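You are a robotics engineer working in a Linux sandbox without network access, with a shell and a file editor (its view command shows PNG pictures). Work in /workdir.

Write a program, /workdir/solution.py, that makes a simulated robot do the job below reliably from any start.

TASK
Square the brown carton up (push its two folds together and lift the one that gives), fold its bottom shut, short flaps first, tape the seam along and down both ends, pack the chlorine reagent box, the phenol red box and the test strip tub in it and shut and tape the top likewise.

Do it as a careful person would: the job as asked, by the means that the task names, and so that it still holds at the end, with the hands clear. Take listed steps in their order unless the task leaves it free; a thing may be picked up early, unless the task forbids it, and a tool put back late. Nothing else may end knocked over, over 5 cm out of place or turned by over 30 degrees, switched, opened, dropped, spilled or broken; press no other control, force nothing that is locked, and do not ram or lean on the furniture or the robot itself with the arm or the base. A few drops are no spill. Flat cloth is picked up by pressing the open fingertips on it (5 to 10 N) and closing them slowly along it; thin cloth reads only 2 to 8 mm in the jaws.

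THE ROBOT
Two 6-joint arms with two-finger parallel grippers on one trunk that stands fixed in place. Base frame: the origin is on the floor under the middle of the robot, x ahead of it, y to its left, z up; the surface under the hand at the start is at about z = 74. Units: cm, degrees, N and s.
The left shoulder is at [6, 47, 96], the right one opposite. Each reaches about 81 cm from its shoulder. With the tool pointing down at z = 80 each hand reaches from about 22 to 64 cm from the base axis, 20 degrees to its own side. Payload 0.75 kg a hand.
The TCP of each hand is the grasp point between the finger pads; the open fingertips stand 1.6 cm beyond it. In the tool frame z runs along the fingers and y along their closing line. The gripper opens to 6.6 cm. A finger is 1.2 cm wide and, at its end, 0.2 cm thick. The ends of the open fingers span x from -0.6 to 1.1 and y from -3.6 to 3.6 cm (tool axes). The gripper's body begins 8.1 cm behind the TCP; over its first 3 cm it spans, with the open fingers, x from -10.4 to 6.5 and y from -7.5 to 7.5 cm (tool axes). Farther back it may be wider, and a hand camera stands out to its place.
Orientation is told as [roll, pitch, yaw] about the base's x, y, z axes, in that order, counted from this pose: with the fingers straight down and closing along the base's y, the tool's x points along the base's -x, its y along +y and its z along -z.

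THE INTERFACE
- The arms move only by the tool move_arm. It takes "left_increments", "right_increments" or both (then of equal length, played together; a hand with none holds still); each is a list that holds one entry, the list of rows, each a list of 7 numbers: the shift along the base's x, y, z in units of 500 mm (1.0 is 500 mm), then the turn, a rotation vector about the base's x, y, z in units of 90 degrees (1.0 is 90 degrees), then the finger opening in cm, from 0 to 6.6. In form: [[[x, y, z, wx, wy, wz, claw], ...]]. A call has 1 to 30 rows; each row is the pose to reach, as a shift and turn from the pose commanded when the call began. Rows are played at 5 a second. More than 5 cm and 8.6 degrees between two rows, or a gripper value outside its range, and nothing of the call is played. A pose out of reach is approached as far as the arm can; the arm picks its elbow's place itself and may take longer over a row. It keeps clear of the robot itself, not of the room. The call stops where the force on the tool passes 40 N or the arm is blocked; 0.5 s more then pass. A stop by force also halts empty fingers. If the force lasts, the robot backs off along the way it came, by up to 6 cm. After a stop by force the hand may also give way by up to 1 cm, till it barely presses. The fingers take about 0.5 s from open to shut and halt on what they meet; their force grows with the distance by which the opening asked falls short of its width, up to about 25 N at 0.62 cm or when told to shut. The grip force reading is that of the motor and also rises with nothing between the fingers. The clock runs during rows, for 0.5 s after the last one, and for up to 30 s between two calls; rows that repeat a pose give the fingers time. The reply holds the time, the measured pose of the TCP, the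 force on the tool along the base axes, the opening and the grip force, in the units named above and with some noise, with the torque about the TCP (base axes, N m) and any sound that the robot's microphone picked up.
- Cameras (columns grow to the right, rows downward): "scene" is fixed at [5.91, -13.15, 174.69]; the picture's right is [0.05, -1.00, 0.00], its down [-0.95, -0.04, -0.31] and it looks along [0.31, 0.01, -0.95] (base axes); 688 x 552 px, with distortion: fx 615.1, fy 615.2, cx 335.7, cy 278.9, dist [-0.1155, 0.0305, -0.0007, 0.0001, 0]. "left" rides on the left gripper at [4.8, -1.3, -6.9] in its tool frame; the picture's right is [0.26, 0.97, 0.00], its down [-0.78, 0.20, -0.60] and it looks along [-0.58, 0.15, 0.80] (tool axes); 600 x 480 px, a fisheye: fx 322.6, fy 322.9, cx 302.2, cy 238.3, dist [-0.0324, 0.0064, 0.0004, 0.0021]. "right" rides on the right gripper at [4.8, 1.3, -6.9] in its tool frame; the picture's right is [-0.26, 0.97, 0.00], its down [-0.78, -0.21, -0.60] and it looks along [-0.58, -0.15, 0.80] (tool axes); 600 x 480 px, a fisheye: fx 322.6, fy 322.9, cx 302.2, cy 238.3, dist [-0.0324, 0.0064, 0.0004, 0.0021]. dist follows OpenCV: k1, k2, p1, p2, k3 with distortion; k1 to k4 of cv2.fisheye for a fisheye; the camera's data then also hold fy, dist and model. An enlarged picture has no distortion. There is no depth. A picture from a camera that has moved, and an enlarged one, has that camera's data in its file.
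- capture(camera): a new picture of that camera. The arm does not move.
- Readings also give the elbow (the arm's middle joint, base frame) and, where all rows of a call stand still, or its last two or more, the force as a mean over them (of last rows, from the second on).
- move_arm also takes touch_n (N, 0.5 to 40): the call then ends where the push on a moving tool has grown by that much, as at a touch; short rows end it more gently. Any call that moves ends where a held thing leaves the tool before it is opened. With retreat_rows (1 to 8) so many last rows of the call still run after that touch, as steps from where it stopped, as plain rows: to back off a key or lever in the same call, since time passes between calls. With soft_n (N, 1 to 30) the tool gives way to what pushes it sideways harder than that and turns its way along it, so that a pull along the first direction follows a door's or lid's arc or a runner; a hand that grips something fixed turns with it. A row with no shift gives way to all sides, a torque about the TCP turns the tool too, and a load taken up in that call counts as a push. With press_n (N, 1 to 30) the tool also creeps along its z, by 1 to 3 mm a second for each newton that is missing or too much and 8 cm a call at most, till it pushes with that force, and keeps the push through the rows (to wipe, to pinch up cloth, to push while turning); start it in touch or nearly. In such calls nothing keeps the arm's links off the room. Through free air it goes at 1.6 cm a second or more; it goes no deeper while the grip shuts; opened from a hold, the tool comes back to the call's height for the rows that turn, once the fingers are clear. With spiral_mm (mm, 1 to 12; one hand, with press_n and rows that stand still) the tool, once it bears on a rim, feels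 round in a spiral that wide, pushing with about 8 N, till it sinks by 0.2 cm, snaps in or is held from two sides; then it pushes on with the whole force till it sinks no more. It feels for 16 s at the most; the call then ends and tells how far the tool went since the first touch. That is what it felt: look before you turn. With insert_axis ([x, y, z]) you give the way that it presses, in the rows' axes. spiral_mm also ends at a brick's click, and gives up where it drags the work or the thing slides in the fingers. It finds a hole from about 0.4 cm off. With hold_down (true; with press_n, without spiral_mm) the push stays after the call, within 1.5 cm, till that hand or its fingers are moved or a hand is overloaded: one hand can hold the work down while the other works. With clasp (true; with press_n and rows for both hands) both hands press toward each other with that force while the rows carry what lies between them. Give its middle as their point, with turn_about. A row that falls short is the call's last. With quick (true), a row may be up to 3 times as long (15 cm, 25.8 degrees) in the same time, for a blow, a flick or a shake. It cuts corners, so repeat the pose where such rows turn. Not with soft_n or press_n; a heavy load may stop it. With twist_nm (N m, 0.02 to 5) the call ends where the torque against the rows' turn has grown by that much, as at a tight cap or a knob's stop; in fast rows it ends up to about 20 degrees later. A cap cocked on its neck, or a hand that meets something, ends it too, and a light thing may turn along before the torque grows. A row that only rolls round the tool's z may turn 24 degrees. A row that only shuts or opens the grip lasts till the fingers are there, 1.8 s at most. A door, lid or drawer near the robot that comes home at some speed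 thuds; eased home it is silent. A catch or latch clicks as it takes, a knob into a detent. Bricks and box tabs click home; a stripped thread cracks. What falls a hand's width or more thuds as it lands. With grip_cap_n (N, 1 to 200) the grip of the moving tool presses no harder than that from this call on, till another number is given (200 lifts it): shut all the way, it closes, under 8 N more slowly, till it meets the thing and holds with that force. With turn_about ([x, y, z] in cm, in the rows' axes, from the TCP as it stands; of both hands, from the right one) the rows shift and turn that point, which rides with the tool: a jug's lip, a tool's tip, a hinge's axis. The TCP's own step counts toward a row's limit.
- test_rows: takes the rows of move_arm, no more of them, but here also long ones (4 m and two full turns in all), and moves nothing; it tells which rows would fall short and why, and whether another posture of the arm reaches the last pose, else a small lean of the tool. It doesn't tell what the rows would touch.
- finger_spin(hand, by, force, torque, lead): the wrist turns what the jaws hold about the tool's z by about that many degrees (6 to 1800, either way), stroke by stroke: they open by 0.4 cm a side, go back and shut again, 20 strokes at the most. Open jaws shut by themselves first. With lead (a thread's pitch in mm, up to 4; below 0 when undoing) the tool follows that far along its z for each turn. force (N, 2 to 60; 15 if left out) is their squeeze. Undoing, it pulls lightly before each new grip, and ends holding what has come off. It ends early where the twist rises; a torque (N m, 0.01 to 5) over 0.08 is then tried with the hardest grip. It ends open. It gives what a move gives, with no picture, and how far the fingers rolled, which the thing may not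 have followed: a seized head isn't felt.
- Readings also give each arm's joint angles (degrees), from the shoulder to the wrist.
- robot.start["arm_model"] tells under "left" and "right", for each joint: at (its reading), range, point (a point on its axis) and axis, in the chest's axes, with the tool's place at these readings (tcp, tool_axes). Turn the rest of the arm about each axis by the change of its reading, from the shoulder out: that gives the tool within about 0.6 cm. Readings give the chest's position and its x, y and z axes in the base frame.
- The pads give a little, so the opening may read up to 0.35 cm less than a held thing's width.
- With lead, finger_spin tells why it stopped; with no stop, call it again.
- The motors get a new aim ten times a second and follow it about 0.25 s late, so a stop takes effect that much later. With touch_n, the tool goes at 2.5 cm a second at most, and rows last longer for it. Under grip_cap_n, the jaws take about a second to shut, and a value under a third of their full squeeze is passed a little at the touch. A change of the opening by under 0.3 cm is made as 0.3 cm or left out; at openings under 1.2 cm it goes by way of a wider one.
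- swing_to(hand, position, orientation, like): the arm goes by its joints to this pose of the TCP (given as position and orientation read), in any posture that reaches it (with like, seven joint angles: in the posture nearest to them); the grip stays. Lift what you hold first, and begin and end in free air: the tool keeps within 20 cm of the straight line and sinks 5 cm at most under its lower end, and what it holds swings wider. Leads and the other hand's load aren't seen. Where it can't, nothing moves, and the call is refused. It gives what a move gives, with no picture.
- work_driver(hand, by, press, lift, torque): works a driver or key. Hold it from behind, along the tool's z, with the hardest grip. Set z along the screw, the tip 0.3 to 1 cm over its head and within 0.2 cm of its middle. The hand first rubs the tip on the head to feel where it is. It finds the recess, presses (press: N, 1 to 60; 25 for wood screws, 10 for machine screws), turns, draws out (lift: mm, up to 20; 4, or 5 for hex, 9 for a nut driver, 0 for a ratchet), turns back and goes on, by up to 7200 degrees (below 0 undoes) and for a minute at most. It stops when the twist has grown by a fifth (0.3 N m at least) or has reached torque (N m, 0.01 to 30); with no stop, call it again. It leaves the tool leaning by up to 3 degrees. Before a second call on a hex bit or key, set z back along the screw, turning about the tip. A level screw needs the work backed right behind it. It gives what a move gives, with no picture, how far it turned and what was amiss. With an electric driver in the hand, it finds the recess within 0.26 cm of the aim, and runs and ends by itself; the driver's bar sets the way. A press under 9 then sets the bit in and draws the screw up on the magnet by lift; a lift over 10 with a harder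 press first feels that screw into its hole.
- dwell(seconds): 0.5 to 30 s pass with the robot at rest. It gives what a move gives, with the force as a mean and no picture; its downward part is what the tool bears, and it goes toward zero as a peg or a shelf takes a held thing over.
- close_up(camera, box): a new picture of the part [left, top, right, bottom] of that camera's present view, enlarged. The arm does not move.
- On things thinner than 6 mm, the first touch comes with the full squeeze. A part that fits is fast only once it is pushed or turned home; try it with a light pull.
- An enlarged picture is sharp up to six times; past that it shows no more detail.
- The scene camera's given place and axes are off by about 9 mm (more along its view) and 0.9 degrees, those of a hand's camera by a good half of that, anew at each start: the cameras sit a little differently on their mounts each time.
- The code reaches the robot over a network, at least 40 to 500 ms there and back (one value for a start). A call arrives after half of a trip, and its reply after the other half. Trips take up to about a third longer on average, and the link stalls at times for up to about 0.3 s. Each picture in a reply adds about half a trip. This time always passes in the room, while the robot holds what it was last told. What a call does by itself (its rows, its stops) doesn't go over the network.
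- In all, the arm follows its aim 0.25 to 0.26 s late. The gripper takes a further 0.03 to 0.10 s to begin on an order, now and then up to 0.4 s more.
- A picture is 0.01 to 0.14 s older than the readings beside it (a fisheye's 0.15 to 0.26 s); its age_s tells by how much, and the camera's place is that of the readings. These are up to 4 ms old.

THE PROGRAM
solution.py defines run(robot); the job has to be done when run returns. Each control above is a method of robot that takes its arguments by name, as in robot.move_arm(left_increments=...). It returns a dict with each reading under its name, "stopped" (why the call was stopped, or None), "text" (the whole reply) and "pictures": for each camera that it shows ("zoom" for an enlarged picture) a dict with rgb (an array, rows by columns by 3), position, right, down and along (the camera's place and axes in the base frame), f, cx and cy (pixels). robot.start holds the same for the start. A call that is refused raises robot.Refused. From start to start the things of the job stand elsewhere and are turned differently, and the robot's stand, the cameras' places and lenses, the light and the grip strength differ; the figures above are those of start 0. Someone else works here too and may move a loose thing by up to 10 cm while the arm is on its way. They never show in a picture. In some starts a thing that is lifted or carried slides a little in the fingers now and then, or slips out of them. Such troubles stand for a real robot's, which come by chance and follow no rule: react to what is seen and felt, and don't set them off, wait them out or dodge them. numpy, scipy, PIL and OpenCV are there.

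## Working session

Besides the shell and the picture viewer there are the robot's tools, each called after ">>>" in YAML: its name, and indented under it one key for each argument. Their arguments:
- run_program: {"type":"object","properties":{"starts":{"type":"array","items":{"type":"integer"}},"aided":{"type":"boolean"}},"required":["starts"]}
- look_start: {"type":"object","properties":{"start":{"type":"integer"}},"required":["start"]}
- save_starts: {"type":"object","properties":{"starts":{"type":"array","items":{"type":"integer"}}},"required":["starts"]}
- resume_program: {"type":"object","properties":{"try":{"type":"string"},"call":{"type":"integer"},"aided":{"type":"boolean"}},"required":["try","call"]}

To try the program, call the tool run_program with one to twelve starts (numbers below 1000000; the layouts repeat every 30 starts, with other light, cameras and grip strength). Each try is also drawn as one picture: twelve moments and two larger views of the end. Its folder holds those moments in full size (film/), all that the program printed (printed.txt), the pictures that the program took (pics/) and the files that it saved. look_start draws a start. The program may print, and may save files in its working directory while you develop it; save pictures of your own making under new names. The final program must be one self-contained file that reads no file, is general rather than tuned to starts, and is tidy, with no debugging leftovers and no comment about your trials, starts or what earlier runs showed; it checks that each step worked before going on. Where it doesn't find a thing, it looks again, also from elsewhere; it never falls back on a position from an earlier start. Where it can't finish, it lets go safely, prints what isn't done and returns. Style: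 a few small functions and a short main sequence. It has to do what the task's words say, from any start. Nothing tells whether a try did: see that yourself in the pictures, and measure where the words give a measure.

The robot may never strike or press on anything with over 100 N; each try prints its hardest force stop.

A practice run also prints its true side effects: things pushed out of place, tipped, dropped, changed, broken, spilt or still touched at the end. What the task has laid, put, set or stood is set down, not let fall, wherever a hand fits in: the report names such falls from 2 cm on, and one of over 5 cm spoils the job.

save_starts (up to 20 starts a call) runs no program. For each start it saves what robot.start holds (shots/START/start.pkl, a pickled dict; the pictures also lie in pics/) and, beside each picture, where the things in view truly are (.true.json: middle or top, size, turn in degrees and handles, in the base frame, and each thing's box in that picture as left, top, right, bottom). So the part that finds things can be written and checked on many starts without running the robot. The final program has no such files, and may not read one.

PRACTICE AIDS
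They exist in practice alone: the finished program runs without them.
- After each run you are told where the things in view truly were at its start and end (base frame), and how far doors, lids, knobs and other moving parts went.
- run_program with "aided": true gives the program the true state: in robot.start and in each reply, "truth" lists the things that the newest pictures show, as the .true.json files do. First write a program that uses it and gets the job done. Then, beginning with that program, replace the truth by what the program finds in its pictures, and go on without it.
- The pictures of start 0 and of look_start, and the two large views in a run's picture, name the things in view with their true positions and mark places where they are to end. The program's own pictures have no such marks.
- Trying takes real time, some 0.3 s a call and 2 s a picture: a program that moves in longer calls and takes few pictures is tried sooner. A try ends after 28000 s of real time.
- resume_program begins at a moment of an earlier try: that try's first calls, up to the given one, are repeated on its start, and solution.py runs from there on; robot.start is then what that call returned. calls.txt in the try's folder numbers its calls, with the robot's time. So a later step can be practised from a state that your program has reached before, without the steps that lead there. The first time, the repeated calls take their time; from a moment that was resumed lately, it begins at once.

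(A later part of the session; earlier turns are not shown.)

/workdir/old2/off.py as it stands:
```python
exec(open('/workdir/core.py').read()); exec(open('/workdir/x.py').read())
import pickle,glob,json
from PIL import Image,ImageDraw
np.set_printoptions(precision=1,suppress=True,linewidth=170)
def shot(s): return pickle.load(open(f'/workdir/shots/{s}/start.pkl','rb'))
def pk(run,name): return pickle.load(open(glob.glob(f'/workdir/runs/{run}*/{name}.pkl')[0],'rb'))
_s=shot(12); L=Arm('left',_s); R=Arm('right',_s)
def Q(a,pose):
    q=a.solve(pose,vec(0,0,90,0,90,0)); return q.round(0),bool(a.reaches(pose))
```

```bash
cd /workdir && sed -n 1,420p job.py
```

```text
# ---------------------------------------------------------------- common moves

WORK = vec(40, -2, 84)
SHUT_TIP, LOWER_TIP = vec(0.2, 0, 1.6), vec(0.2, -3.4, 1.6)
BODY = box((-10.4, -7.5, -14), (6.5, 7.5, -8.1))  # of the gripper, in the tool's frame
LEANS = [(0, 25), (0, 55), (35, 10), (0, -5)]  # forward and inward, of a hand that looks at the table
NEAR_LEANS = [(-30, 25), (-30, -10), (-25, 50)]  # near the robot few of those have room


def leaning(arm, angle):
    """The fingers down, closing along y and leaning towards the other arm."""
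    return rot(X, -arm.side * angle) @ DOWN


def fits(arm, pose):
    """Whether the TCP can take this pose with the gripper clear of the table, the robot's base and the shoulder."""
    x, y, z = point(pose, BODY).T
    apart = np.hypot(x - arm.shoulder[0], y - arm.shoulder[1])
    return arm.reaches(pose) and ((z > TABLE + 2) & ((x > 19.5) | (z > 84.2)) & (apart > 15)).all()


def aimed(arm, target, axes, distance):
    """The pose from which a hand's camera sees a target clear of the fingers."""
    sight = axes @ unit([-0.25, 0.08 * arm.side, 1])
    return target - sight * distance - axes @ vec(4.8, -1.3 * arm.side, -6.9), axes


def set_hand(arm, opening, tip=ZERO):
    arm.grip, arm.tip = opening, tip


def rise(rig, *arms, height=103):
    """Take the hands straight up, as far as they reach."""
    routes = {}
    for arm in arms:
        poses = [raised(arm.aim, lift) for lift in np.arange(0, height - arm.aim[0][2], 1)]
        routes[arm] = [arm.aim, *filter(arm.reaches, poses)][-1:]
    rig.move(routes, push=dict.fromkeys(arms, ZERO))


def withdraw(rig, *arms):
    """Take empty hands up and to the places from where they watch the work."""
    rise(rig, *arms)
    for arm in arms:
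        set_hand(arm, OPEN)
    rig.swing({arm: aimed(arm, WORK, leaning(arm, 48), 46) for arm in arms}, hold=2)
    for arm in arms:
        arm.resync()


def watch(rig, thing, afresh=False):
    withdraw(rig, *rig.arms)
    thing.find(rig.look(*rig.arms), afresh)


def check_stayed(rig, thing, *arms):
    if not thing.stayed(rig.look(*arms)):
        raise Trouble(f"the {thing.name} was moved")


def hover(rig, thing, goals, height):
    """Bring the tips over their goals, make sure that the thing is still there, and lower them nearly."""
    rig.swing({arm: raised(goal, height) for arm, goal in goals.items()}, hold=2)
    check_stayed(rig, thing, *rig.free)
    rig.move({arm: [raised(goal, 1.5)] for arm, goal in goals.items()}, hold=1)
    rig.settle(*goals)


def survey(rig, arm, place, leans, known=(), distance=38):
    """Pictures of a place on the table with the hand leaning forward and inward, the known things left out."""
    views = []
    for forward, inward in leans:
        pose = aimed(arm, vec(*place, TABLE), rot(Y, -forward) @ leaning(arm, inward), distance)
        if fits(arm, pose):
            rig.swing({arm: pose}, hold=2)
            views += rig.look(arm)
    for view, other in product(views, known):
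        view.ignore(other)
    return views


def search(rig, arm, thing, places, known=()):
    """Look for a thing from one place after another, and then at it from all sides."""
    for lean, place in product(LEANS, [thing.x[:2]] * int(thing.x[:2].any()) + places):
        with suppress(Trouble):
            thing.find(survey(rig, arm, place, [lean], known))
            leans = LEANS + NEAR_LEANS if thing.x[0] < 32 else LEANS
            return thing.find(survey(rig, arm, thing.x[:2], leans, known), afresh=True)
    raise Trouble(f"the {thing.name} is nowhere to be seen")


# ---------------------------------------------------------------- getting ready

ARM_ERRORS = vec(*[0.35] * 6, 0.6, 0.6, 0.6, 2, 2, 2, 0.5, 0.5, 0.5)
FLAT_STEPS = vec(2, 2, 8, 0)
SIGHTS = [(0, 0, -110), (-20, 60, -110), (20, 60, -110), (35, 60, -110), (20, 30, -55), (-20, 60, -55),
          (0, 60, 55), (-20, 30, 55), (0, 0, 55), (-20, 60, 110), (20, 30, 110), (35, 30, 110)]
SLOTS = vec((27, 16), (27, 26), (56, 26), (27, 18), (27, 24), (56, 28), (56, 24), (27, 21))  # clear of the work
ITEM_AREA = [(42, 16), (34, 24), (50, 4), (50, 28), (34, 2)]


def park(rig, *arms):
    for arm in arms:
        set_hand(arm, OPEN)
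    rig.swing({arm: (vec(30, 52 * arm.side, 104), leaning(arm, 20)) for arm in arms}, hold=2)


def glimpse(rig, carton):
    """Find the flat carton roughly, with cameras that are not known yet."""
    park(rig, *rig.arms)
    for lean, arm in product(LEANS, rig.arms[::-1]):
        views = [view for y in (-30, -18, -6) for view in survey(rig, arm, (36, y), [lean], distance=46)]
        park(rig, arm)
        area, carton.x = climb(views, carton.model, carton.guesses(views, FLAT_STEPS)[0], FLAT_STEPS)
        if area > carton.area / 3:
            return
    raise Trouble("the carton is nowhere to be seen")


def calibrate(rig, carton):
    """Learn where the cameras and the joints' zeros truly are from pictures of the flat carton."""
    glimpse(rig, carton)
    middle, views = point(carton.pose, carton.middle), []
    for arm in rig.arms:
        for forward, inward, roll in SIGHTS:
            axes = rot(Y, -forward) @ leaning(arm, inward) @ rot(Z, roll * arm.side)
            poses = [aimed(arm, middle, axes, distance) for distance in (30, 38, 46, 56)]
            for pose in [pose for pose in poses if pose[0][0] > 26 and pose[0][2] > 89 and fits(arm, pose)][:1]:
                rig.swing({arm: pose}, hold=2)
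                views += rig.look(arm)
        park(rig, arm)

    def shape(x):
        rig.left.errors, rig.right.errors = np.split(x[3:], 2)
        return lying_shape([*x[:3], 2])

    for twist in (0, 20, -20, 40, -40):
        _, guess = climb(views, carton.model, vec(*carton.x[:2], carton.x[2] + twist, 2), FLAT_STEPS)
        x, support = fit(views, Model(shape, (CARD,), 0), np.r_[guess[:3], np.zeros(30)],
                         np.r_[5, 5, 8, ARM_ERRORS, ARM_ERRORS], (50, 40, 30, 30, 20, 20, 12, 12, 8, 5, 3, 3))
        shape(x if support > 0.7 else 0 * x)
        if support > 0.7:
            carton.x = vec(*x[:3], 2)
            return
    raise Trouble("the pictures of the carton do not agree")


def reach_for(rig, arm, item, hold):
    """Bring the open fingers round an item; hold is the TCP's pose in the item's frame."""
    set_hand(arm, OPEN)
    rig.swing({arm: backed(item.at(*hold), 12)}, hold=2)
    if item.find(rig.look(arm)) > 2:
        raise Trouble(f"the {item.name} was moved")
    rig.go(arm, backed(item.at(*hold), 5), hold=1)
    rig.settle(arm)
    rig.go(arm, item.at(*hold), speed=1.5, hold=1)


def grip(rig, arm, item):
    rig.clench(arm, 0, item.squeeze)
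    check_held(arm, item)


def has(arm, item):
    return arm.grip == 0 and 1.5 < arm.width < item.width + 0.8


def check_held(arm, item):
    if not has(arm, item):
        raise Trouble(f"the {item.name} is not in the hand")


@contextmanager
def holding(rig, arm, item, hold):
    """Pick an item up for some work. Where that fails, put it back."""
    reach_for(rig, arm, item, hold)
    grip(rig, arm, item)
    try:
        yield
    except Trouble:
        if has(arm, item):
            rise(rig, arm)
            rig.swing({arm: raised(item.at(*hold), 16)}, speed=3)
            put(rig, arm, item, hold, item.pose)
        raise


def put(rig, arm, item, hold, place):
    """Lower the item in the hand onto its place and let go."""
    pose = within(place, *hold)
    rig.go(arm, raised(pose, 2), hold=1)
    rig.settle(arm)
    check_held(arm, item)
    rig.go(arm, pose, speed=1, hold=1)
    rig.clench(arm, min(OPEN, item.width + 1.6))
    item.x = vec(*place[0][:2], heading(place[1][:, 0]))


def ways_to_move(arm, item, spots, things):
    """The grips, most upright first, that take an item to one of the free spots, and its pose there."""
    outward, room = unit((item.pose[0] - arm.shoulder) * (1, 1, 0)), vec(item.length / 2 + 1, 4.6)
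    free = [spot for spot in spots if all(thing.clears(spot, room) for thing in things if thing is not item)]
    if item.round:
        item.x[2] = heading(outward)
    yaws = arm.side * vec(-30, -60, -90) if item.round else (0, 180)
    for tilt, flip, spot, yaw in product(range(0, 56, 5), (0, 180), free, yaws):
        lean = rot(np.cross(outward, Z) @ item.pose[1], tilt)
        hold, place = (Z * (item.height - 0.4), lean @ rot(Z, flip) @ DOWN), on_table(*spot, yaw)
        ends = item.at(*hold), within(place, *hold)
        if abs(arm.solve(ends[1])[5]) < 120 and all(
                fits(arm, pose) and arm.reaches(raised(pose, 6), backed(pose, 12)) for pose in ends):
            yield arm, item, hold, place


def clear_table(rig, carton, items):
    """Set the items aside, each in a slot and lengthwise. What the left hand cannot reach, the right one passes."""
    for item in items:
        search(rig, rig.left, item, ITEM_AREA, [carton])
    for _ in range(7):
        loose, things = [item for item in items if not item.stowed()], [carton, *items]
        if not loose:
            return
        ways = chain(*[ways_to_move(rig.left, item, SLOTS, things) for item in loose],
                     *[ways_to_move(rig.right, item, item.x[:2] + vec((-8, 8), (-3, 9), (-11, 3)), things)
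                       for item in loose])
        for arm, item, hold, place in islice(ways, 1):
            park(rig, rig.left if arm is rig.right else rig.right)
            with holding(rig, arm, item, hold):
                rig.shift(arm, Z * 6)
                rig.swing({arm: raised(within(place, *hold), 6)}, speed=3)
                put(rig, arm, item, hold, place)
            set_hand(arm, OPEN)
            rig.go(arm, backed(arm.aim, 12), hold=2)
            item.find(rig.look(arm))
    raise Trouble("the items cannot be set aside")


def slide(rig, carton, spots, stations):
    """Press fingertips on these spots of the flat carton and lead it through the stations."""
    for arm in spots:
        set_hand(arm, 0, SHUT_TIP)
    hover(rig, carton, {arm: carton.at((*spot, 0.8), DOWN) for arm, spot in spots.items()}, 8)
    for arm in spots:
        rig.bear(arm, -Z * 6, 3)
    rig.move({arm: [within(on_table(*x), (*spot, arm.aim[0][2] - TABLE), DOWN) for x in stations]
              for arm, spot in spots.items()}, speed=1.2, hold=2)


def drag(rig, carton):
    """Slide the flat carton to where both hands can work on it. At first only the right one may reach it."""
    goal = vec(44.2, -1, -2)
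    for _ in range(6):
        watch(rig, carton)
        x = carton.x[:3]
        if (np.abs(goal - x) < (1.1, 2, 5)).all():
            return
        end = goal + np.clip(goal - x, (-0.3, -0.8, -2), (0.3, 0.8, 2))  # the fingers trail
        stations = (end[0], min(x[1], end[1]), end[2]), end
        if rig.left.reaches(*[within(on_table(*place), (-4, 9, 11), DOWN) for place in (x, *stations)]):
            slide(rig, carton, {rig.left: (-4, 9), rig.right: (0, -14)}, stations)
        else:
            slide(rig, carton, {rig.right: (0, -6.5)}, [x + Y * max(3, -6 - x[1])])
    raise Trouble("the carton does not slide into place")


# ---------------------------------------------------------------- squaring up

def loosen(rig, carton):
    """Pin the lower layer and lift the right fold, so that the carton no longer lies dead flat."""
    left, right = rig.arms
    for arm in rig.arms:
        set_hand(arm, OPEN, LOWER_TIP)
    hover(rig, carton, {left: carton.at((-13.8, 4, 0), rot(Y, -35) @ rot(Z, -90) @ DOWN),
                        right: carton.at((-8.5, -28, 0), leaning(right, 42))}, 10)
    across, along, _ = carton.pose[1].T
    for arm in rig.arms:
        rig.bear(arm, -Z * 3, 3)
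        rig.shift(arm, Z * (0.6 if arm is left else 0.2), push=ZERO, hold=1)
        rig.settle(arm)
    rig.shift(left, across * 2, speed=0.5, hold=1)
    rig.bear(left, -Z * 6, 2)
    rig.shift(right, along * 2.4, push=along * 6, speed=0.5, hold=1)
    start, axes = right.aim
    arc = [(start + (along * (1 - cos(angle)) + Z * sin(angle)) * 15, axes) for angle in (0, 10, 20, 30)]
    rig.go(right, *arc, speed=1, hold=10)
    rig.go(right, *arc[::-1], (start - along * 3.5 + Z * 0.5, axes), push=ZERO, speed=1.5)
    rig.shift(left, Z * 1.2 - across * 0.6, Z * 6 - across, push=ZERO)


def stop_left_fold(rig, carton, ready):
    """Set the left fingers against the left fold, and bring the right ones to the pose that is given."""
    set_hand(rig.left, 0, SHUT_TIP)
    hover(rig, carton, {rig.left: carton.at((0, 13, 0), leaning(rig.left, 45)), rig.right: raised(ready, -1.5)}, 8)
    rig.bear(rig.left, -Z * 3, 3)
    rig.shift(rig.left, Z * 0.35, push=ZERO)
    rig.shift(rig.left, carton.pose[1] @ (0, -1.3, 0), speed=0.5)
    rig.shift(rig.left, -Z * 0.35, push=-Z * 3)


def clear_left_fold(rig, carton):
    rig.shift(rig.left, carton.pose[1] @ (0, 2, 3), carton.pose[1] @ (0, 12, 14), push=ZERO)


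def push_folds(rig, carton):
    """Push the two folds together, and lift the right one as it gives."""
    def finger(angle, out=0):
        place = vec(0, -9.7 - out - 15.2 * cos(angle), max(0.9, 15.2 * sin(angle) - 1.2))
        return carton.at(place, DOWN)

    set_hand(rig.right, 0, SHUT_TIP)
    stop_left_fold(rig, carton, finger(carton.x[3], 3))
    rig.go(rig.right, *map(finger, np.linspace(carton.x[3], 80, 12)), speed=0.8, hold=1)
    rig.wait(4)
    rig.go(rig.right, *[finger(angle, out) for angle, out in ((70, 0.5), (55, 1.5), (45, 3), (45, 8))], speed=1.5)
    clear_left_fold(rig, carton)
    carton.x[3] = 35


def overbend(rig, carton, farthest):
    """Take the right fold between the fingers and lead it past square, for it springs back."""
    def corner(angle, radius):
        place = vec(0, -10.5 - radius * cos(angle), 0.35 + radius * sin(angle))
        return carton.at(place, leaning(right, 90 - max(42, angle / 2 + 5)))

    right, first = rig.right, min(carton.x[3], 88)
    set_hand(right, 2.4)
    stop_left_fold(rig, carton, backed(corner(first, 15.6), 4))
    rig.go(right, *[corner(angle, 15.4) for angle in np.linspace(first, 88, 7)], corner(88, 15), speed=1)
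    clear_left_fold(rig, carton)
    rig.go(right, *[corner(angle, 15.2) for angle in np.linspace(95, farthest, 6)], speed=1, hold=1)
    rig.wait(5)
    rig.go(right, *[corner(angle, 15.8) for angle in np.linspace(farthest, 85, 6)], speed=1.5)
    rig.go(right, backed(right.aim, 5))
    carton.x[3] = 88


def square(rig, carton):
    farthest = 128
    for _ in range(9):
        watch(rig, carton, afresh=True)
        carton.x[3] = abs(carton.x[3])
        if carton.x[3] > 76:
            return
        if carton.x[3] < 5.5:
            drag(rig, carton)
            loosen(rig, carton)
        elif carton.x[3] < 28:
            push_folds(rig, carton)
        else:
            overbend(rig, carton, farthest)
            farthest = min(farthest + 5, 135)
    raise Trouble("the carton does not stay square")


# ---------------------------------------------------------------- turning the carton

ON_FLAPS, ON_BOTTOM = 17.7, 10.5  # the heights of the upper hinges
ACROSS, ALONG, TURNED = vec(39, 0, 0), vec(36.5, -7, 80), vec(37, -2, -90)  # the places where it is worked on


def clasping(arm, angle, dip):
    """The fingers towards the other hand, rolled about y. At a great dip their slippery shells would touch first."""
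    return rot(X, arm.side * dip) @ rot(Y, angle) @ np.column_stack([-Z, X * arm.side, -Y * arm.side])


def clasp(rig, carton, hand, station, force):
    """Press the carton between both hands; hand(arm, *station, out) is a hand's pose so far out from it."""
    rig.swing({arm: raised(hand(arm, *station, 9), 10) for arm in rig.arms})
    hover(rig, carton, {arm: hand(arm, *station, 9) for arm in rig.arms}, 1.5)
    rig.both(hand, [(*station, 3), (*station, 0.8)], speed=1.5)
    rig.both(hand, [station], push={arm: -Y * arm.side * force for arm in rig.arms}, hold=2)


def unclasp(rig, hand, station):
    rig.both(hand, [(*station, 1)], push=dict.fromkeys(rig.arms, ZERO))
    rig.both(hand, [(*station, 5)], speed=1.5)


def roll(rig, carton, half, force, start, end):
    """Clasp the carton between the fingertips of both hands, lift it, roll it about y and set it down.

    start and end hold the point between the hands, the yaw, the roll and the dip of the fingers.
    """
    def hand(arm, x, y, z, yaw, angle, dip, out=0):
        return within((vec(x, y, z), rot(Z, yaw)), Y * arm.side * (half + out), clasping(arm, angle, dip))

    def check_clasp():
        if (rig.right.error - rig.left.error)[1] > force / 7:
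            raise Trouble("the carton is not between the hands")

    clasp(rig, carton, hand, start, force)
    check_clasp()
    aloft = np.linspace(start, end, 13)
    aloft[:, 2] = TABLE + 19.5
    rig.both(hand, aloft[:1], speed=0.8)
    check_clasp()
    rig.both(hand, aloft[1:], speed=1.5)
    check_clasp()
    rig.both(hand, [end], speed=0.8, hold=2)
    unclasp(rig, hand, end)


def true_up(rig, carton):
    """Clasp the end walls between the open fingertips and twist them square, for a skewed carton jams its flaps."""
    def hand(arm, x, y, yaw, angle, out=0):
        axes = rot(Z, angle - 90) @ clasping(arm, 180, 5)
        return within(on_table(x, y, yaw), (0, arm.side * (11.35 + out), ON_FLAPS - 4.5), axes)

    beyond = 0
    for _ in range(4):
        watch(rig, carton)
        start, lack = carton.x[:4], 90 - carton.x[3]
        if abs(lack) < 3:
            return
        beyond += np.clip(lack, -6, 6)
        for arm in rig.arms:
            set_hand(arm, OPEN, SHUT_TIP)
        clasp(rig, carton, hand, start, 5)
```

```bash
cd /workdir && sed -n 421,820p job.py; cat main.py
```

```text
        rig.both(hand, [(*ACROSS, 90 + beyond)], speed=0.4, hold=1)
        rig.wait(15)
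        rig.both(hand, [(*ACROSS, 90)], speed=0.4, hold=1)
        unclasp(rig, hand, (*ACROSS, 90))
        carton.x[:4] = *ACROSS, 90
    raise Trouble("the carton does not stay square")


def stand(rig, carton):
    """Stand the lying carton on its top flaps. The open right fingers keep it from swinging and from folding up."""
    if not carton.hinge:
        watch(rig, carton)
        set_hand(rig.left, 0, SHUT_TIP)
        set_hand(rig.right, OPEN, SHUT_TIP)
        start = (*point(carton.pose, (0, 0.1 - 4.5 * cos(carton.x[3]), 9.3)), carton.x[2], 90, 6)
        roll(rig, carton, 11.35, 7, start, (ACROSS[0] + 1.45, ACROSS[1], TABLE + 12.55, 0, 180, 5))
        carton.stands(*ACROSS, ON_FLAPS)
    true_up(rig, carton)


def turn_over(rig, carton):
    """Stand the carton on its taped bottom."""
    watch(rig, carton)
    for arm in rig.arms:
        set_hand(arm, 0, SHUT_TIP)
    start = (*carton.x[:2], TABLE + 11.4, wrap(carton.x[2], 90), 180, 5)
    roll(rig, carton, 7.85, 8, start, (*TURNED[:2], TABLE + 6.7, 0, 0, 8))
    carton.stands(*TURNED, ON_BOTTOM)


def ways_to_swivel(rig, carton, stations):
    """For each hand and long flap, the hand's poses at as many of the stations as it reaches."""
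    for arm, side in product(rig.arms[::1 if stations[3, 2] < -5 else -1], (-1, 1)):
        hold = vec(side * WIDTH / 2, 0, carton.hinge + FLAP - 1.7), leaning(arm, 12) @ rot(Z, -90 * arm.side)
        way = [within(on_table(*x), *hold) for x in stations]
        yield arm, list(takewhile(lambda pose: arm.reaches(pose, raised(pose, 5.5)), way))


def swivel(rig, carton, goal):
    """Take the carton by a long flap and bring it round to the goal."""
    for slack in (1, 1.2, 1.6, 2, 2.4):
        watch(rig, carton)
        if (np.abs(carton.x[:3] - goal) < slack * vec(1.2, 1.5, 4)).all():
            return
        stations = np.linspace(carton.x[:3], goal, 7)
        arm, way = max(ways_to_swivel(rig, carton, stations), key=lambda choice: len(choice[1]))
        if not way:
            break
        set_hand(arm, 5)
        hover(rig, carton, {arm: way[0]}, 5.5)
        rig.go(arm, way[0], speed=1.5)
        rig.clench(arm, 0, 15)
        rig.go(arm, *[raised(pose, 0.6) for pose in way], way[-1], speed=1.5, hold=2)
        rig.clench(arm, 5)
        carton.x[:3] = stations[len(way) - 1]
    raise Trouble("the carton does not turn into place")


# ---------------------------------------------------------------- folding

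def fold_short_flaps(rig, carton):
    """Bend both short flaps far down into the carton and hold them there, so that they come to rest level."""
    def finger(arm, inward, height):
        axes = leaning(arm, 5) @ rot(Z, -45 * arm.side)
        return carton.facing((0, arm.side * (LENGTH / 2 - inward), height - 0.4), axes)

    for _ in range(3):
        swivel(rig, carton, ACROSS)
        if min(carton.x[4:6]) > 55:
            return
        for arm in rig.arms:
            set_hand(arm, 0, SHUT_TIP)
        hover(rig, carton, {arm: finger(arm, -2.5, 4) for arm in rig.arms}, 10)
        arc = [(4 * sin(angle), 4 * cos(angle)) for angle in range(-30, 121, 15)]
        rig.both(finger, [*arc, (2.6, -3.8), (2.2, -4.4)], speed=1, hold=1)
        rig.wait(25)
        rig.both(finger, [(3.5, -3), (3, 4), (0, 10)], speed=1.5)
        carton.x[4:6] = 88
    raise Trouble("the short flaps do not stay down")


def fold_long_flaps(rig, carton):
    """Bend the long flaps down one after the other, each against the other hand, and hold them there."""
    def finger(arm, *places):
        inward, height = places[arm is rig.left]
        return carton.facing((0, arm.side * (7.85 - inward), 0.2 + height), leaning(arm, 45))

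    arc = [(0.3, 4.6), (1.5, 4.5), (3, 4.3), (4.3, 3.8), (5, 2.8), (5, 1.5), (4.7, 0.2)]
    brace = [0.3, 1, 1.7, 2, 1.7, 1, 0.3]
    swivel(rig, carton, ALONG)
    for _ in range(3):
        if min(carton.x[6:]) > 30:
            return
        for arm in rig.arms:
            set_hand(arm, OPEN, vec(0.2, -3.3 * arm.side, 1.6))
        start = (-2.5, 4.6), (-2.5, 3)
        hover(rig, carton, {arm: finger(arm, *start) for arm in rig.arms}, 10)
        rig.both(finger, [start, *[(place, (more, 3)) for place, more in zip(arc, brace)],
                          *[((4.7 + more, 0.2), place) for place, more in zip(arc, brace)]], speed=0.7, hold=1)
        rig.wait(25)
        rig.both(finger, [(place, place) for place in ((3.5, 2), (2, 5), (-4, 9))], speed=1.5)
        carton.x[6:] = 48
        watch(rig, carton)
    raise Trouble("the long flaps do not stay down")


# ---------------------------------------------------------------- taping

GUN_AREA = [(40, -52), (46, -62), (34, -42)]
GRASP, ROLLER = vec(-5, -1.75, 2.4), vec(13.75, -4.65, 3)  # in the gun's frame
UPRIGHT = np.column_stack([-Z, X, -Y])  # the gun's axes at work
FLIPPED = rot(Z, 180) @ DOWN  # the hand's axes on the gun, its camera towards the nose
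CARRY = vec(38, -50, 101)
PITCH = 48  # of the hand to the gun, which pivots between the pads till its handle rests on the gripper
HOLDING = 21  # the force with which the left hand holds the carton down
# The roller gives to the right. The aim to the left of the seam at the far end (1), on top and at the near end (-1):
ASIDE = {1: 1.0, 0: 1.3, -1: 1.4}
DETOURS = 0, 0.6, -0.6  # added to that aim, in turn from pass to pass


def roller_tip(aside):
    return (ROLLER + Z * aside - GRASP) @ rot(Y, -PITCH) @ FLIPPED


def roller(carton, place, lean):
    """The pose of the right hand's tip that puts the gun's roller at this place of the carton."""
    return carton.facing(place, rot(Y, -lean) @ UPRIGHT @ rot(Y, -PITCH) @ FLIPPED)


def carried(arm, pose):
    """The pose at the carrying place for which the wrist is turned as for this one."""
    return CARRY, rot(Z, heading(CARRY - arm.shoulder) - heading(pose[0] - arm.shoulder)) @ pose[1]


def take_gun(rig, gun):
    """Take the gun by the front of its handle, at a height that is felt from the table."""
    arm = rig.right
    search(rig, arm, gun, GUN_AREA)
    set_hand(arm, OPEN)
    holds = [(GRASP - X * 1.5, rot(Z, twist) @ FLIPPED) for twist in (0, 4, -4, 8, -8, 12, -12)]
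    reach_for(rig, arm, gun, max(holds, key=lambda hold: abs(arm.solve(gun.at(*hold))[5]) < 168))
    rig.bear(arm, -Z * 3, 3)
    rig.shift(arm, Z * 0.9, gun.pose[1][:, 0] * 2.5, push=ZERO, speed=1.5, hold=1)
    rig.settle(arm)
    grip(rig, arm, gun)
    gun.home = gun.home or arm.pose
    arm.load, arm.load_at = Z * 4.4, vec(5, -2.5, 4)


def over_home(home, ahead, height, lean=0):
    """The hand's pose ahead of the one in which the gun lies on the table and above it, leaning back."""
    return within(home, (ahead, 0, -height), rot(Y, lean))


def lift_gun(rig, gun):
    arm, start = rig.right, rig.right.aim
    rig.go(arm, over_home(start, 1, 6), over_home(start, 2, 20, 20), speed=1.5)
    rig.swing({arm: carried(arm, start)}, speed=2.5)
    check_held(arm, gun)


def return_gun(rig, gun):
    """Lay the gun down where it was taken. Its nose comes down first."""
    arm = rig.right
    rise(rig, *rig.arms, height=98)
    arm.tip = ZERO
    rig.swing({arm: (CARRY, DOWN)}, speed=2.5)
    rig.swing({arm: carried(arm, gun.home)}, speed=2.5)
    rig.swing({arm: over_home(gun.home, 2, 18, 20)}, speed=2.5, hold=3)
    check_held(arm, gun)
    rig.go(arm, over_home(gun.home, 2.8, 10, 20), over_home(gun.home, 0.8, 5, 10), speed=0.8)
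    check_held(arm, gun)
    arm.load = ZERO
    rig.go(arm, over_home(gun.home, -0.7, 1.5), over_home(gun.home, -0.7, 0), speed=0.8, hold=2)
    check_held(arm, gun)
    rig.clench(arm, OPEN)
    gun.home = None
    rig.go(arm, backed(arm.aim, 12), hold=2)


@contextmanager
def wielding(rig, gun):
    """Take the gun up for some work, and lay it back whether that succeeds or not."""
    take_gun(rig, gun)
    try:
        lift_gun(rig, gun)
        yield
    finally:
        if has(rig.right, gun):
            return_gun(rig, gun)
        rig.right.load = ZERO


def hold_shut(rig, carton):
    """Press the long flaps down at the near end, a finger of the left hand on each."""
    def fingers(height):
        return carton.facing((-8, 0, height), rot(Y, -20) @ rot(Z, 180) @ DOWN)

    arm = rig.left
    set_hand(arm, OPEN, SHUT_TIP)
    hover(rig, carton, {arm: fingers(5)}, 3)
    for opening, height in ((OPEN, 4), (5.6, 3), (4.8, 1.8), (4.8, 0.8)):
        arm.grip = opening if min(carton.x[6:]) < 75 else OPEN  # on an earlier strip the fingers would slide
        rig.go(arm, fingers(height), speed=0.6)
    rig.bear(arm, -Z * HOLDING, 3)


def bring_gun(rig, carton):
    """Take the gun round the right side of the carton, towards its far end."""
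    arm = rig.right
    rig.swing({arm: (CARRY, DOWN)}, speed=2.5)
    set_hand(arm, 0, roller_tip(DETOURS[carton.passes % len(DETOURS)]))
    rig.swing({arm: roller(carton, (8, -20, -1), 5)}, speed=2.5)
    rig.clench(arm, 0, 10)  # held loosely, the gun sinks till its handle rests
    rig.clench(arm, 0)
    rig.go(arm, roller(carton, (14.5, -13, -4), 9), speed=1.5)


def clear_gun(rig, carton):
    """Take the gun up and off to the right, and only then let go of the flaps."""
    (left, right), (middle, axes) = rig.arms, carton.facing(ZERO, np.eye(3))
    along, across, height = (right.aim[0] - middle) @ axes
    out = [(point((middle, axes), (1.12 * along, across, z)), right.aim[1]) for z in (height + 0.5, 4.5)]
    rig.go(right, *out, roller(carton, (along / 2, -18, 6), 15), push=ZERO, speed=2)
    rig.shift(left, Z * 6, Y * 10 + Z, push=ZERO)


def roll_wall(rig, carton, end, force, stations):
    """Roll over the far (1) or the near (-1) end wall, through these heights and leans of the roller.

    Gives what was heard on the way to the wall, and then to each of them.
    """
    def wall(off, height, lean):
        return roller(carton, (end * (12.7 + off), ASIDE[end], height), lean)

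    (left, right), out = rig.arms, carton.facing(ZERO, np.eye(3))[1][:, 0] * end
    for off in (1.2, 2, 2.8):
        rig.go(right, wall(off, *stations[0]), speed=1, hold=1)
        if right.error[2] < 0.4:  # or else the gun's nose hangs on the edge
            break
    depth, heard = force * (0.26 if end > 0 else 0.1), [rig.listen()]  # the gun gives in the fingers
    for station in stations:
        rig.move({right: [wall(-depth, *station)], left: [left.aim]},
                 push={right: -out * force, left: out * 3 - Z * HOLDING}, speed=0.4, hold=2)
        heard.append(rig.listen())
    rig.move({right: [wall(0.3, *stations[-1])], left: [left.aim]}, push={right: ZERO, left: -Z * HOLDING}, speed=0.5)
    return heard


def tape_far_end(rig, carton):
    """Begin the strip halfway down the far wall. Where the roller leaves the bottom's strip, the tape snaps first."""
    rig.go(rig.right, roller(carton, (14.5, ASIDE[1], -5), 9), speed=1.5, hold=1)
    rig.settle(rig.right)
    *_, low, high = roll_wall(rig, carton, 1, 8.5, [(-5.5, -2), (-2.5, 2), (0, 5)])
    if low[-1:] != ["rip"] or "snap" in high or ("snap" not in low and carton.hinge == ON_BOTTOM):
        raise Trouble("the tape does not stick to the far end")


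def tape_seam(rig, carton):
    """Roll the tape on along the seam, the left hand making way. Gives the roller's height there."""
    def seam(along, height, lean=11):
        return roller(carton, (along, ASIDE[0], height), lean)

    def finger(*place):
        return carton.facing(place, leaning(left, 45) @ rot(Z, 135))

    left, right = rig.arms
    rig.go(right, seam(12.8, 2.6, 9), seam(11.6, 3.7), seam(9.2, 3.7), speed=0.6, hold=1)
    rig.bear(right, -Z * 8, 4)
    top = right.aim[0][2] - TABLE - carton.hinge
    rig.go(right, seam(1, top), speed=0.4, hold=1)
    rig.go(left, raised(left.aim, 3), finger(-8, 12, 5), push=ZERO)
    rig.go(right, seam(-10, top), speed=0.4, hold=1)
    carton.x[6:], left.grip = 90, 0
    rig.go(left, finger(5, 12, 5), finger(5, 3.5, 3), finger(5, 3.5, 1), speed=2)
    rig.bear(left, -Z * HOLDING, 3)
    rig.go(right, seam(-11.6, top), speed=0.4, hold=1)
    rig.go(right, seam(-11.6, top + 0.6), push=ZERO, speed=0.5)
    rig.go(right, seam(-12, top + 0.8, 50), seam(-13.6, top, 55), speed=1.2)
    heard = rig.listen()
    if len(heard) < 5 or "snap" in heard:
        raise Trouble("the tape does not stick to the seam")
    return top


def tape_near_end(rig, carton, top):
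    """Carry the strip on down the near wall."""
    for force in (7.5, 8.5, 9):
        early, high, low = roll_wall(rig, carton, -1, force, [(top - 3.5, 57), (top - 6.6, 57)])
        heard = high or low[:1]
        if "snap" in early + heard:
            break
        if heard and rig.right.error[2] < 1.2:
            return
    raise Trouble("the tape does not go on down the near end")


def lay_strip(rig, carton, gun):
    """Lay one strip up the far end, along the seam and down the near end."""
    hold_shut(rig, carton)
    bring_gun(rig, carton)
    try:
        check_held(rig.right, gun)
        carton.passes += 1
        tape_far_end(rig, carton)
        tape_near_end(rig, carton, tape_seam(rig, carton))
        carton.taped = True
    finally:
        clear_gun(rig, carton)


def tape(rig, carton, gun):
    """Tape the upper flaps shut. A gun that has slipped from the hand is brought back to its place."""
    watch(rig, carton)
    while gun.home or not carton.taped:
        with wielding(rig, gun):
            if not carton.taped:
                lay_strip(rig, carton, gun)
    watch(rig, carton, afresh=True)
    carton.taped = min(carton.x[6:]) > 75
    if not carton.taped:
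        raise Trouble("the tape does not hold the flaps down")


# ---------------------------------------------------------------- packing

FLOOR = 0.75  # of the carton, over the table
SLANT = rot(Y, -26) @ DOWN  # at this lean the gripper fits between the long flaps


def filled(rig, carton):
    """Look into the carton. Gives the area, in square cm, that is bluer than its brown floor."""
    arm = rig.left
    rig.swing({arm: aimed(arm, vec(*carton.x[:2] - (1, 0), TABLE + 4), rot(Y, 10) @ leaning(arm, 12), 27)}, hold=2)
    view, = rig.look(arm)
    floor = np.stack(np.meshgrid(np.arange(-7, 7, 0.5), np.arange(-10.5, 10.5, 0.5), 2), -1)[:, :, 0]
    blue = sample(view.colours[..., 2], view.project(point(carton.pose, floor)))
    return np.sum(blue > 2 * np.median(blue) + 0.025) / 4


def lower_in(rig, carton, item, stations):
    """Lower the item in the hand into the carton at the first of these places along it, and go on to the others.

    The gripper is nearly as long as the carton, so the item in the hand has to shove another to the end.
    """
    def inside(along, height, across=2.5):
        return carton.facing((along, -across, FLOOR + height - carton.hinge), rot(Z, -90) @ SLANT)

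    arm = rig.left
    rig.shift(arm, Z * 23)
    rig.swing({arm: inside(0, 26, 3.3)}, speed=3, hold=2)
    check_held(arm, item)
    check_stayed(rig, carton, rig.right)
    rig.settle(arm)
    rig.go(arm, inside(0, 9.5, 3.3), inside(stations[0], 8.5), speed=1.5, hold=1)
    rig.settle(arm)
    rig.go(arm, *[inside(along, 5) for along in stations], inside(stations[-1], max(item.nape + 0.3, 3.7)),
           speed=0.8, hold=2)
    rig.clench(arm, item.width + 1)
    rig.go(arm, inside(stations[-1], 7), inside(0, 9.5, 3.3), inside(0, 21, 3.3), speed=2)


def pack(rig, carton, items, stations):
    """Pack the first of these items."""
    item = items[0]
    for _ in range(3):
        swivel(rig, carton, TURNED)
        area = filled(rig, carton)
        if area > carton.filled_before.get(item.name, np.inf) + 10:
            return
        clear_table(rig, carton, items)
        item.x[2] *= not item.round
        withdraw(rig, rig.right)
        spot = vec(max(0, item.length / 2 - 3.2), 0, item.nape)
        holds = [(rot(Z, flip) @ spot, rot(Z, flip) @ SLANT) for flip in (0, 180)]
        with holding(rig, rig.left, item, min(holds, key=lambda hold: abs(backed(item.at(*hold), 10)[0][0] - 41))):
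            carton.filled_before[item.name] = area
            lower_in(rig, carton, item, stations)
    raise Trouble(f"the {item.name} is not in the carton")


def work(rig, carton, items, gun):
    return [("find the carton", calibrate, carton),
            ("set the items aside", clear_table, carton, items),
            ("slide the carton into place", drag, carton),
            ("square the carton up", square, carton),
            ("stand the carton bottom up", stand, carton),
            ("fold the short bottom flaps", fold_short_flaps, carton),
            ("fold the long bottom flaps", fold_long_flaps, carton),
            ("tape the bottom", tape, carton, gun),
            ("turn the carton over", turn_over, carton),
            ("pack the chlorine reagent box", pack, carton, items, [-3]),
            ("pack the phenol red box", pack, carton, items[1:], [3, -3.4, 3.3]),
            ("pack the test strip tub", pack, carton, items[2:], [-2.4, -1.9]),
            ("fold the short top flaps", fold_short_flaps, carton),
            ("fold the long top flaps", fold_long_flaps, carton),
            ("tape the top", tape, carton, gun)]


def recover(rig):
    """Let go and get clear. What a hand still holds is first lowered till it rests."""
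    for arm in rig.arms:
        arm.load = ZERO
        if arm.grip == 0 and arm.width > 1.5:
            with suppress(Trouble):
                rig.bear(arm, -Z * 2, 35)
        with suppress(Trouble):
            rig.clench(arm, OPEN)
            rig.go(arm, backed(arm.aim, 2.5), push=ZERO)
    with suppress(Trouble):
        withdraw(rig, *rig.arms)


def attempt(rig, step, *things):
    """Do a step, and begin it anew where it fails."""
    for remaining in reversed(range(6)):
        try:
            return step(rig, *things)
        except (Trouble, rig.robot.Refused):
            recover(rig)
            if not remaining:
                raise


def run(robot):
    rig = Rig(robot)
    steps = work(rig, Carton(), contents(), Gun())
    for i, (_, step, *things) in enumerate(steps):
        try:
            attempt(rig, step, *things)
        except (Trouble, robot.Refused) as trouble:
            print(f"Stopped, because {trouble}. Not done:", "; ".join(name for name, *_ in steps[i:]))
            return
```

```bash
cd /workdir && cat dbg.py | head -150; cat an74.py; cat off.py; ls runs | tail -30
```

```text
# ---- dev harness
import pickle, base64, time, traceback, sys
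from PIL import Image
np.set_printoptions(precision=2,suppress=True,linewidth=200)
class D: known={}; fresh=set(); base=0; calls=0; log={}; last=None; t=0; finds=0; heard=[]; shots=0
LOG=sys.stdout if 'dry' in __import__('os').getcwd() else open('log.txt','w')
def say(*a): print(f'[{D.base+D.calls}]',' '.join(' '.join(str(x) for x in a).split()).replace('[ ','[').replace('. ',' ').replace('.]',']').replace(' ]',']'),file=LOG,flush=True)
class Spy:
    def __init__(s,r): s.r=r; s.start=r.start; s.Refused=r.Refused; s.see(r.start)
    def see(s,r):
        if 'truth' in r: D.known.update({t['name']:t for t in r['truth']}); D.fresh={t['name'] for t in r['truth']}
        if 'left_position' in r: D.last={k:v for k,v in r.items() if k!='pictures'}
        h=[l[7:] for l in r.get('text','').split('\n') if l.startswith('heard')]; D.heard+=h
        if r.get('stopped'): say('STOP',r['stopped'][:130])
        elif ' short' in r.get('text',''): say('TEXT',[l[:200] for l in r['text'].split('\n') if 'short' in l])
    def __getattr__(s,n):
        def f(**k):
            r=getattr(s.r,n)(**k); D.calls+=1
            if D.calls>globals().get('CAP',1e9): say('CAP'); raise SystemExit
            s.see(r); return r
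        return f
def flaps():
    fl={}
    for n,t in D.known.items():
        n=n.split()
        if n[0]=='brown' and 'now' in t:
            k=''.join(w[0] for w in n[2:]); fl['W' if k[1]=='w' else k[:2]]=180-t['now'] if k=='bw' else t['now']
    return ' '.join(f'{k}={v:.0f}' for k,v in sorted(fl.items()) if abs(v)>0.7)
def true_x(th):
    t=D.known.get({'carton':'brown carton','tape gun':'blue tape gun'}.get(th.name,th.name))
    if not t: return None
    if th.name!='carton': return vec(*t['centre'][:2],t['yaw'])
    if len(th.x)==4: return vec(*t['centre'][:2],t['yaw']+90)
    l,r=(D.known.get(f'brown carton {s} wall') for s in ('left','right'))
    if l and r:
        l,r=vec(*l['centre']),vec(*r['centre']); return vec(*(l+r)[:2]/2,th.x[2]+wrap(heading(l-r)-90-th.x[2],180))
def line(tag='',*arms):
    o=tag
    for a in arms: o+=f" {a.name[0].upper()}{a.pose[0].round(1)} e{a.error.round(1)} F{np.round(D.last[a.name+'_force'])}"+(f" w{a.width}" if a.grip<6.6 else '')
    t=D.known.get('brown carton'); h=D.heard[:]; D.heard.clear()
    say(o,f"C{t['centre']} y{t['yaw']:.0f} t{t['tilt']}" if t else '',flaps(),h or '')
def keep(file,views,**k):
    pickle.dump(dict(views=[(dict(v.lens,rgb=cv2.imencode('.jpg',v.lens['rgb'],[1,95])[1]),v.arm.name,v.q,v.arm.errors) for v in views],whites={v.arm.name:v.arm.whites[:15] for v in views},known=D.known,**k),open(file+'.pkl','wb'))
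_fit=fit
def fit(*a,**k):
    x,D.support=_fit(*a,**k)
    D.fitx=x; D.best=max(getattr(D,'best',0),D.support)
    if len(x)>20: say('calib',D.support.round(2),len(a[0]),'L',x[3:18].round(1),'R',x[18:].round(1)); keep('calib',a[0])
    return x,D.support
_find=Thing.find
def find(th,views,*a,**k):
    x0=th.x.copy(); n=f'f{D.base+D.calls:04d}'; keep(n,views,name=th.name,x=x0,hinge=getattr(th,'hinge',None)); D.best=0
    try: r=_find(th,views,*a,**k)
    except Trouble: say('NOT FOUND',th.name,round(float(D.best),2),true_x(th)); raise
    t=true_x(th); d='?' if t is None else np.r_[th.x[:2]-t[:2],0 if 'tub' in th.name else wrap(th.x[2]-t[2])].round(1)
    if th.name=='carton' and t is not None: D.gauge=vec(*d[:2],0)
    say('find',th.name[:6],''.join(v.arm.name[0] for v in views),th.x.round(1),'err',d,f's{D.best:.2f} moved {r:.1f}',flaps() if th.name=='carton' else '',*[h for h in D.heard if '=' in h]); D.heard[:]=[h for h in D.heard if '=' not in h]; return r
Thing.find=find
_stayed=Thing.stayed
def stayed(th,views):
    keep(f'f{D.base+D.calls:04d}',views,name=th.name,x=th.x,hinge=getattr(th,'hinge',None)); r=_stayed(th,views)
    if not r or D.support<0.7: say('stayed',r,round(float(D.support),2),(D.fitx-th.x).round(1))
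    return r
Thing.stayed=stayed
_recover=recover
def recover(rig):
    e=sys.exc_info()[1]; say('TROUBLE',e,[f.name for f in traceback.extract_tb(e.__traceback__)][1:4] if e else ''); line('',*rig.arms)
    if globals().get('STRICT'): raise SystemExit
    _recover(rig)
_play=Rig.play
def play(rig,tracks,*a,**k):
    for arm,rows in tracks.items():
        for q in rows:
            if (q<JOINT_RANGE[:,0]-3).any() or (q>JOINT_RANGE[:,1]+3).any(): say('RANGE',arm.name,q.round(0),[f.name for f in traceback.extract_stack()][-5:-1]); break
    _play(rig,tracks,*a,**k); st=traceback.extract_stack(); fs=[f for f in st if f.name in TRACE]
    if fs and 'brown carton' in D.known and not any(f.name in ('withdraw','swing','settle','rise') for f in st):
        f=fs[-1]; c=D.things[0]; t=true_x(c); P=c.pose; o=f'{f.name[:6]}:{(f.line or "")[4:22]}|'
        for arm in tracks: o+=f" {arm.name[0].upper()}{((arm.pose[0]-P[0])@P[1]).round(2)} e{(arm.error@P[1]).round(1)} F{np.round(D.last[arm.name+'_force'])}"+(f" w{arm.width}" if arm.grip<6.6 else '')
        h=D.heard[:]; D.heard.clear(); tt=D.known['brown carton']
        say(o,'C',np.r_[((vec(*t[:2],74)-P[0])@P[1])[:2],wrap(t[2]-c.x[2])].round(1) if t is not None else '',f"z{tt['centre'][2]} t{tt['tilt']}",flaps(),h or '')
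Rig.play=play; TRACE=()
def snap(rig,c,name=None,at=None,half=90):
    v=rig.look(c)[0]; p=v.lens
    if at is not None:
        u,w=v.project(vec(*at)); H,W=p['rgb'].shape[:2]; hv=half*H/W; u=np.clip(u,half,W-half); w=np.clip(w,hv,H-hv)
        p=rig.robot.close_up(camera=c.name,box=[int(u-half),int(w-hv),int(u+half),int(w+hv)])['pictures']['zoom']
    if name is None: name=f'a{D.shots:02d}'; D.shots+=1
    Image.fromarray(p['rgb']).save(name+'.png'); keep(name,[v]); return v
def mark(rig,things,tag):
    st=([{k:v for k,v in o.__dict__.items() if k not in('model','robot','stand','left','right','arms')} for o in (rig.left,rig.right,rig,*things)],D.known,D.base+D.calls,D.last)
    D.log[tag]=pickle.dumps(st); pickle.dump(D.log,open('state.pkl','wb'))
def run(robot):
    st=pickle.loads(base64.b64decode(STATE)) if 'STATE' in globals() else None
    if 'STATES' in globals() and 'dry' not in __import__('os').getcwd():
        pics=robot.start.get('pictures',{}); S=[pickle.loads(base64.b64decode(s)) for s in STATES]
        def miss(s):
            if 'left_position' in robot.start: return abs(s[3]['clock']-robot.start['clock'])*0.01+norm(vec(*s[3]['left_position'])-robot.start['left_position'])+norm(vec(*s[3]['right_position'])-robot.start['right_position'])
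            return abs(s[3]['clock']-robot.start['clock'])
        me=__import__('os').getcwd(); say('cwd',me,list(robot.start)[:6],robot.start.get('text','')[:200])
        k=[i for i,t in enumerate(TRIES) if me.endswith('start'+t.split('start')[-1])]
        st=S[k[0]] if k else min(S,key=miss)
    if st and 'left_position' not in robot.start: robot.start=dict(st[3],**robot.start)
    robot=Spy(robot); rig=Rig(robot); carton,items,gun=Carton(),contents(),Gun(); things=[carton,*items,gun]
    if st:
        for o,d in zip((rig.left,rig.right,rig,*things),[d for d in st[0] if set(d)!={'errors'}]): o.__dict__.update(d)
        D.known,D.base=st[1],st[2]; carton.taped=getattr(carton,'taped',False); carton.passes=getattr(carton,'passes',0); rig.sounds=[]
        if len(carton.x)==7: carton.x=np.insert(carton.x,3,88); carton.spread=np.r_[carton.spread,12]
        if len(carton.x)>4: carton.model=standing(carton.hinge)
    D.rig,D.things=rig,things
    steps=work(rig,carton,items,gun)
    try:
        for i,(name,step,*args) in enumerate(steps):
            if i<FIRST: continue
            mark(rig,things,i); say(f'== {i} {name} t={D.last["clock"]:.0f}')
            if i>LAST: break
            attempt(rig,step,*args)
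        else: mark(rig,things,len(steps)); say(f'== end t={D.last["clock"]:.0f}')
        if 'extra' in globals(): extra(rig,carton,items,gun)
    except Trouble as e: say('GAVE UP',e)
    except SystemExit: pass
    except Exception:
        if LOG is sys.stdout: raise
        say('CRASH',traceback.format_exc()[-900:]); print('crash')
def scene(rig,tag=None):
    p=rig.robot.capture(camera='scene')['pictures']['scene']
    Image.fromarray(p['rgb']).save(f's{D.shots:02d}.png'); D.shots+=1
    if tag is not None: line(tag,*rig.arms)
def gtrue(rig,tag=''):
    """hold parameters from the truth"""
    arm=rig.right; g=D.known['blue tape gun']; p,R=arm.pose_at(arm.q); off=getattr(D,'gauge',ZERO)
    c=R.T@(vec(*g['centre'])+off-p); h=R.T@(vec(*g['handles'][0])+off-p)
    F=D.things[0].facing(ZERO,np.eye(3)); d=unit(c-h); n=unit(np.cross(d,Y)); n=n if n[2]<0 else -n
    x=rot(n,-11)@d; y=np.cross(n,x); G=np.column_stack([x,y,n]); tcp=vec(0,0,2.9)-G.T@c
    say(tag,f"p{np.degrees(np.arcsin(G[2,0])):.0f} k{-np.degrees(np.arcsin(G[1,0])):.0f}",(tcp-GRASP).round(1),'ro',((p+R@(c+G@(ROLLER-Z*2.9))-F[0])@F[1]).round(1),f"w{arm.width}",'' if 'blue tape gun' in D.fresh else 'STALE',D.heard[:] or ''); D.heard.clear()
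    return tcp,G.T
_filled=filled
def filled(rig,carton):
    _l=rig.look; vs=[]; rig.look=lambda *a: vs.extend(_l(*a)) or vs
    a=_filled(rig,carton); del rig.look; keep(f'fill{D.base+D.calls:04d}',vs,x=carton.x); t=true_x(carton); o=''
    if t is not None:
        T=on_table(*t[:2],wrap(t[2],90))
        for it in D.things[1:4]:
            k=D.known[it.name]; p=(vec(*k['centre'])-T[0])@T[1]
            if norm(p[:2])<13: o+=f" {it.name[:2]}{p.round(1)}y{wrap(k['yaw']-t[2],180):.0f}t{k['tilt']}"
    say('filled',a,o); return a
_bear=Rig.bear
def bear(rig,arm,force,most):
    _bear(rig,arm,force,most); f=traceback.extract_stack()[-2].name
    if f in('take_gun','loosen','stop_left_fold','drag'): D.heard.append(f'{f[:4]}{arm.name[0]}={arm.pose[0][2]-74:.2f}')
from off import *
import off,sys
ims=[]
for a in sys.argv[1:]:
    r,n=a.split(':'); d=pickle.load(open(f'runs/{r}/{n}.pkl','rb')); off.pk=lambda a,b:d; V,_=off.views_of(r,n)
    th=Carton()
    if d['hinge']: th.stands(0,0,0,d['hinge'])
    th.x=d['x'].copy(); x,s=fit(V,th.model,th.x,th.spread); print(a,x,s,[v.arm.whites[0].round() for v in V],[np.median(v.arm.whites[:15],axis=0).round() for v in V])
    for v in V:
        im=np.clip(v.lens['rgb']*1.4,0,255).astype(np.uint8); sc=v.score(th.model.tints)
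        m=(sc>0).astype(np.uint8); im[cv2.dilate(m,np.ones((2,2)))>m]=(0,255,255); h=v.hidden.astype(np.uint8); im[cv2.dilate(h,np.ones((2,2)))>h]=(255,0,255)
        P=edge_points(th.model.shape(x)); i,nn,w,_=v.match(th.model,P,3); px=v.project(P).reshape(-1,2)[i]
        for p,ww in zip(px,w): cv2.circle(im,(int(p[0]+.5),int(p[1]+.5)),2,(0,255,0) if abs(ww)<2.5 else (255,0,0),-1)
        ims.append(Image.fromarray(im).resize((900,720)))
sheet(ims,2)
exec(open('/workdir/core.py').read()); exec(open('/workdir/see.py').read())
import pickle,glob,json,time
from PIL import Image,ImageDraw
np.set_printoptions(precision=2,suppress=True,linewidth=170)
def shot(s): return pickle.load(open(f'/workdir/shots/{s}/start.pkl','rb'))
def pk(run,name): return pickle.load(open(glob.glob(f'/workdir/runs/{run}*/{name}.pkl')[0],'rb'))
def truth(s):
    k={}
    for f in glob.glob(f'/workdir/shots/{s}/pics/*.true.json'): k.update({t['name']:t for t in json.load(open(f))['things']})
    return k
_s=shot(12); L=Arm('left',_s); R=Arm('right',_s)
def Q(a,pose): return a.solve(pose).round(0),bool(a.reaches(pose))
def overlay(v,model,x,crop=True,size=500,reach=3):
    P=edge_points(model.shape(x)); i,n,w,_=v.match(model,P,reach); px=v.project(P).reshape(-1,2); p=px[i]
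    lo=np.clip(px.min(0)-15,0,None) if crop else vec(0,0); hi=np.minimum(px.max(0)+15,v.hidden.shape[::-1]) if crop else vec(*v.hidden.shape[::-1])
    d=max(20,(hi-lo).max()); k=size/d; lo=lo.astype(int)
    im=Image.fromarray(v.lens['rgb']).transform((size,size),Image.AFFINE,(1/k,0,lo[0],0,1/k,lo[1]),Image.BICUBIC); D=ImageDraw.Draw(im)
    for a,ww in zip(p,w):
        a=(a+.5-lo)*k; D.ellipse([a[0]-1.3,a[1]-1.3,a[0]+1.3,a[1]+1.3],fill=(0,255,0) if abs(ww)<2.5 else (255,0,0))
    return im
def sheet(ims,cols=4,out='/workdir/v/m.jpg'):
    w,h=ims[0].size; W=Image.new('RGB',(w*min(cols,len(ims)),h*((len(ims)+cols-1)//cols)))
    for i,im in enumerate(ims): W.paste(im,(i%cols*w,i//cols*h))
    W.save(out,quality=90)
def views_of(run,name):
    d=pk(run,name); C={'left':Arm('left',_s),'right':Arm('right',_s)}; V=[]
    for lens,n,q,e in d['views']:
        if n=='scene': continue
        C[n].q=q; C[n].errors=e; C[n].whites=list(d.get('whites',{}).get(n,C[n].whites)); V.append(View(dict(lens,rgb=cv2.imdecode(lens['rgb'],1)),C[n]))
    return V,d
132_start15
132_start17
132_start3
132_start5
132_start7
132_start8
133_start48
133_start49
133_start50
133_start51
133_start52
133_start53
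133_start54
133_start55
133_start56
133_start57
133_start58
133_start59
137_start100
137_start106
137_start112
137_start122
137_start125
137_start126
137_start129
137_start133
137_start137
137_start139
137_start154
137_start51
```

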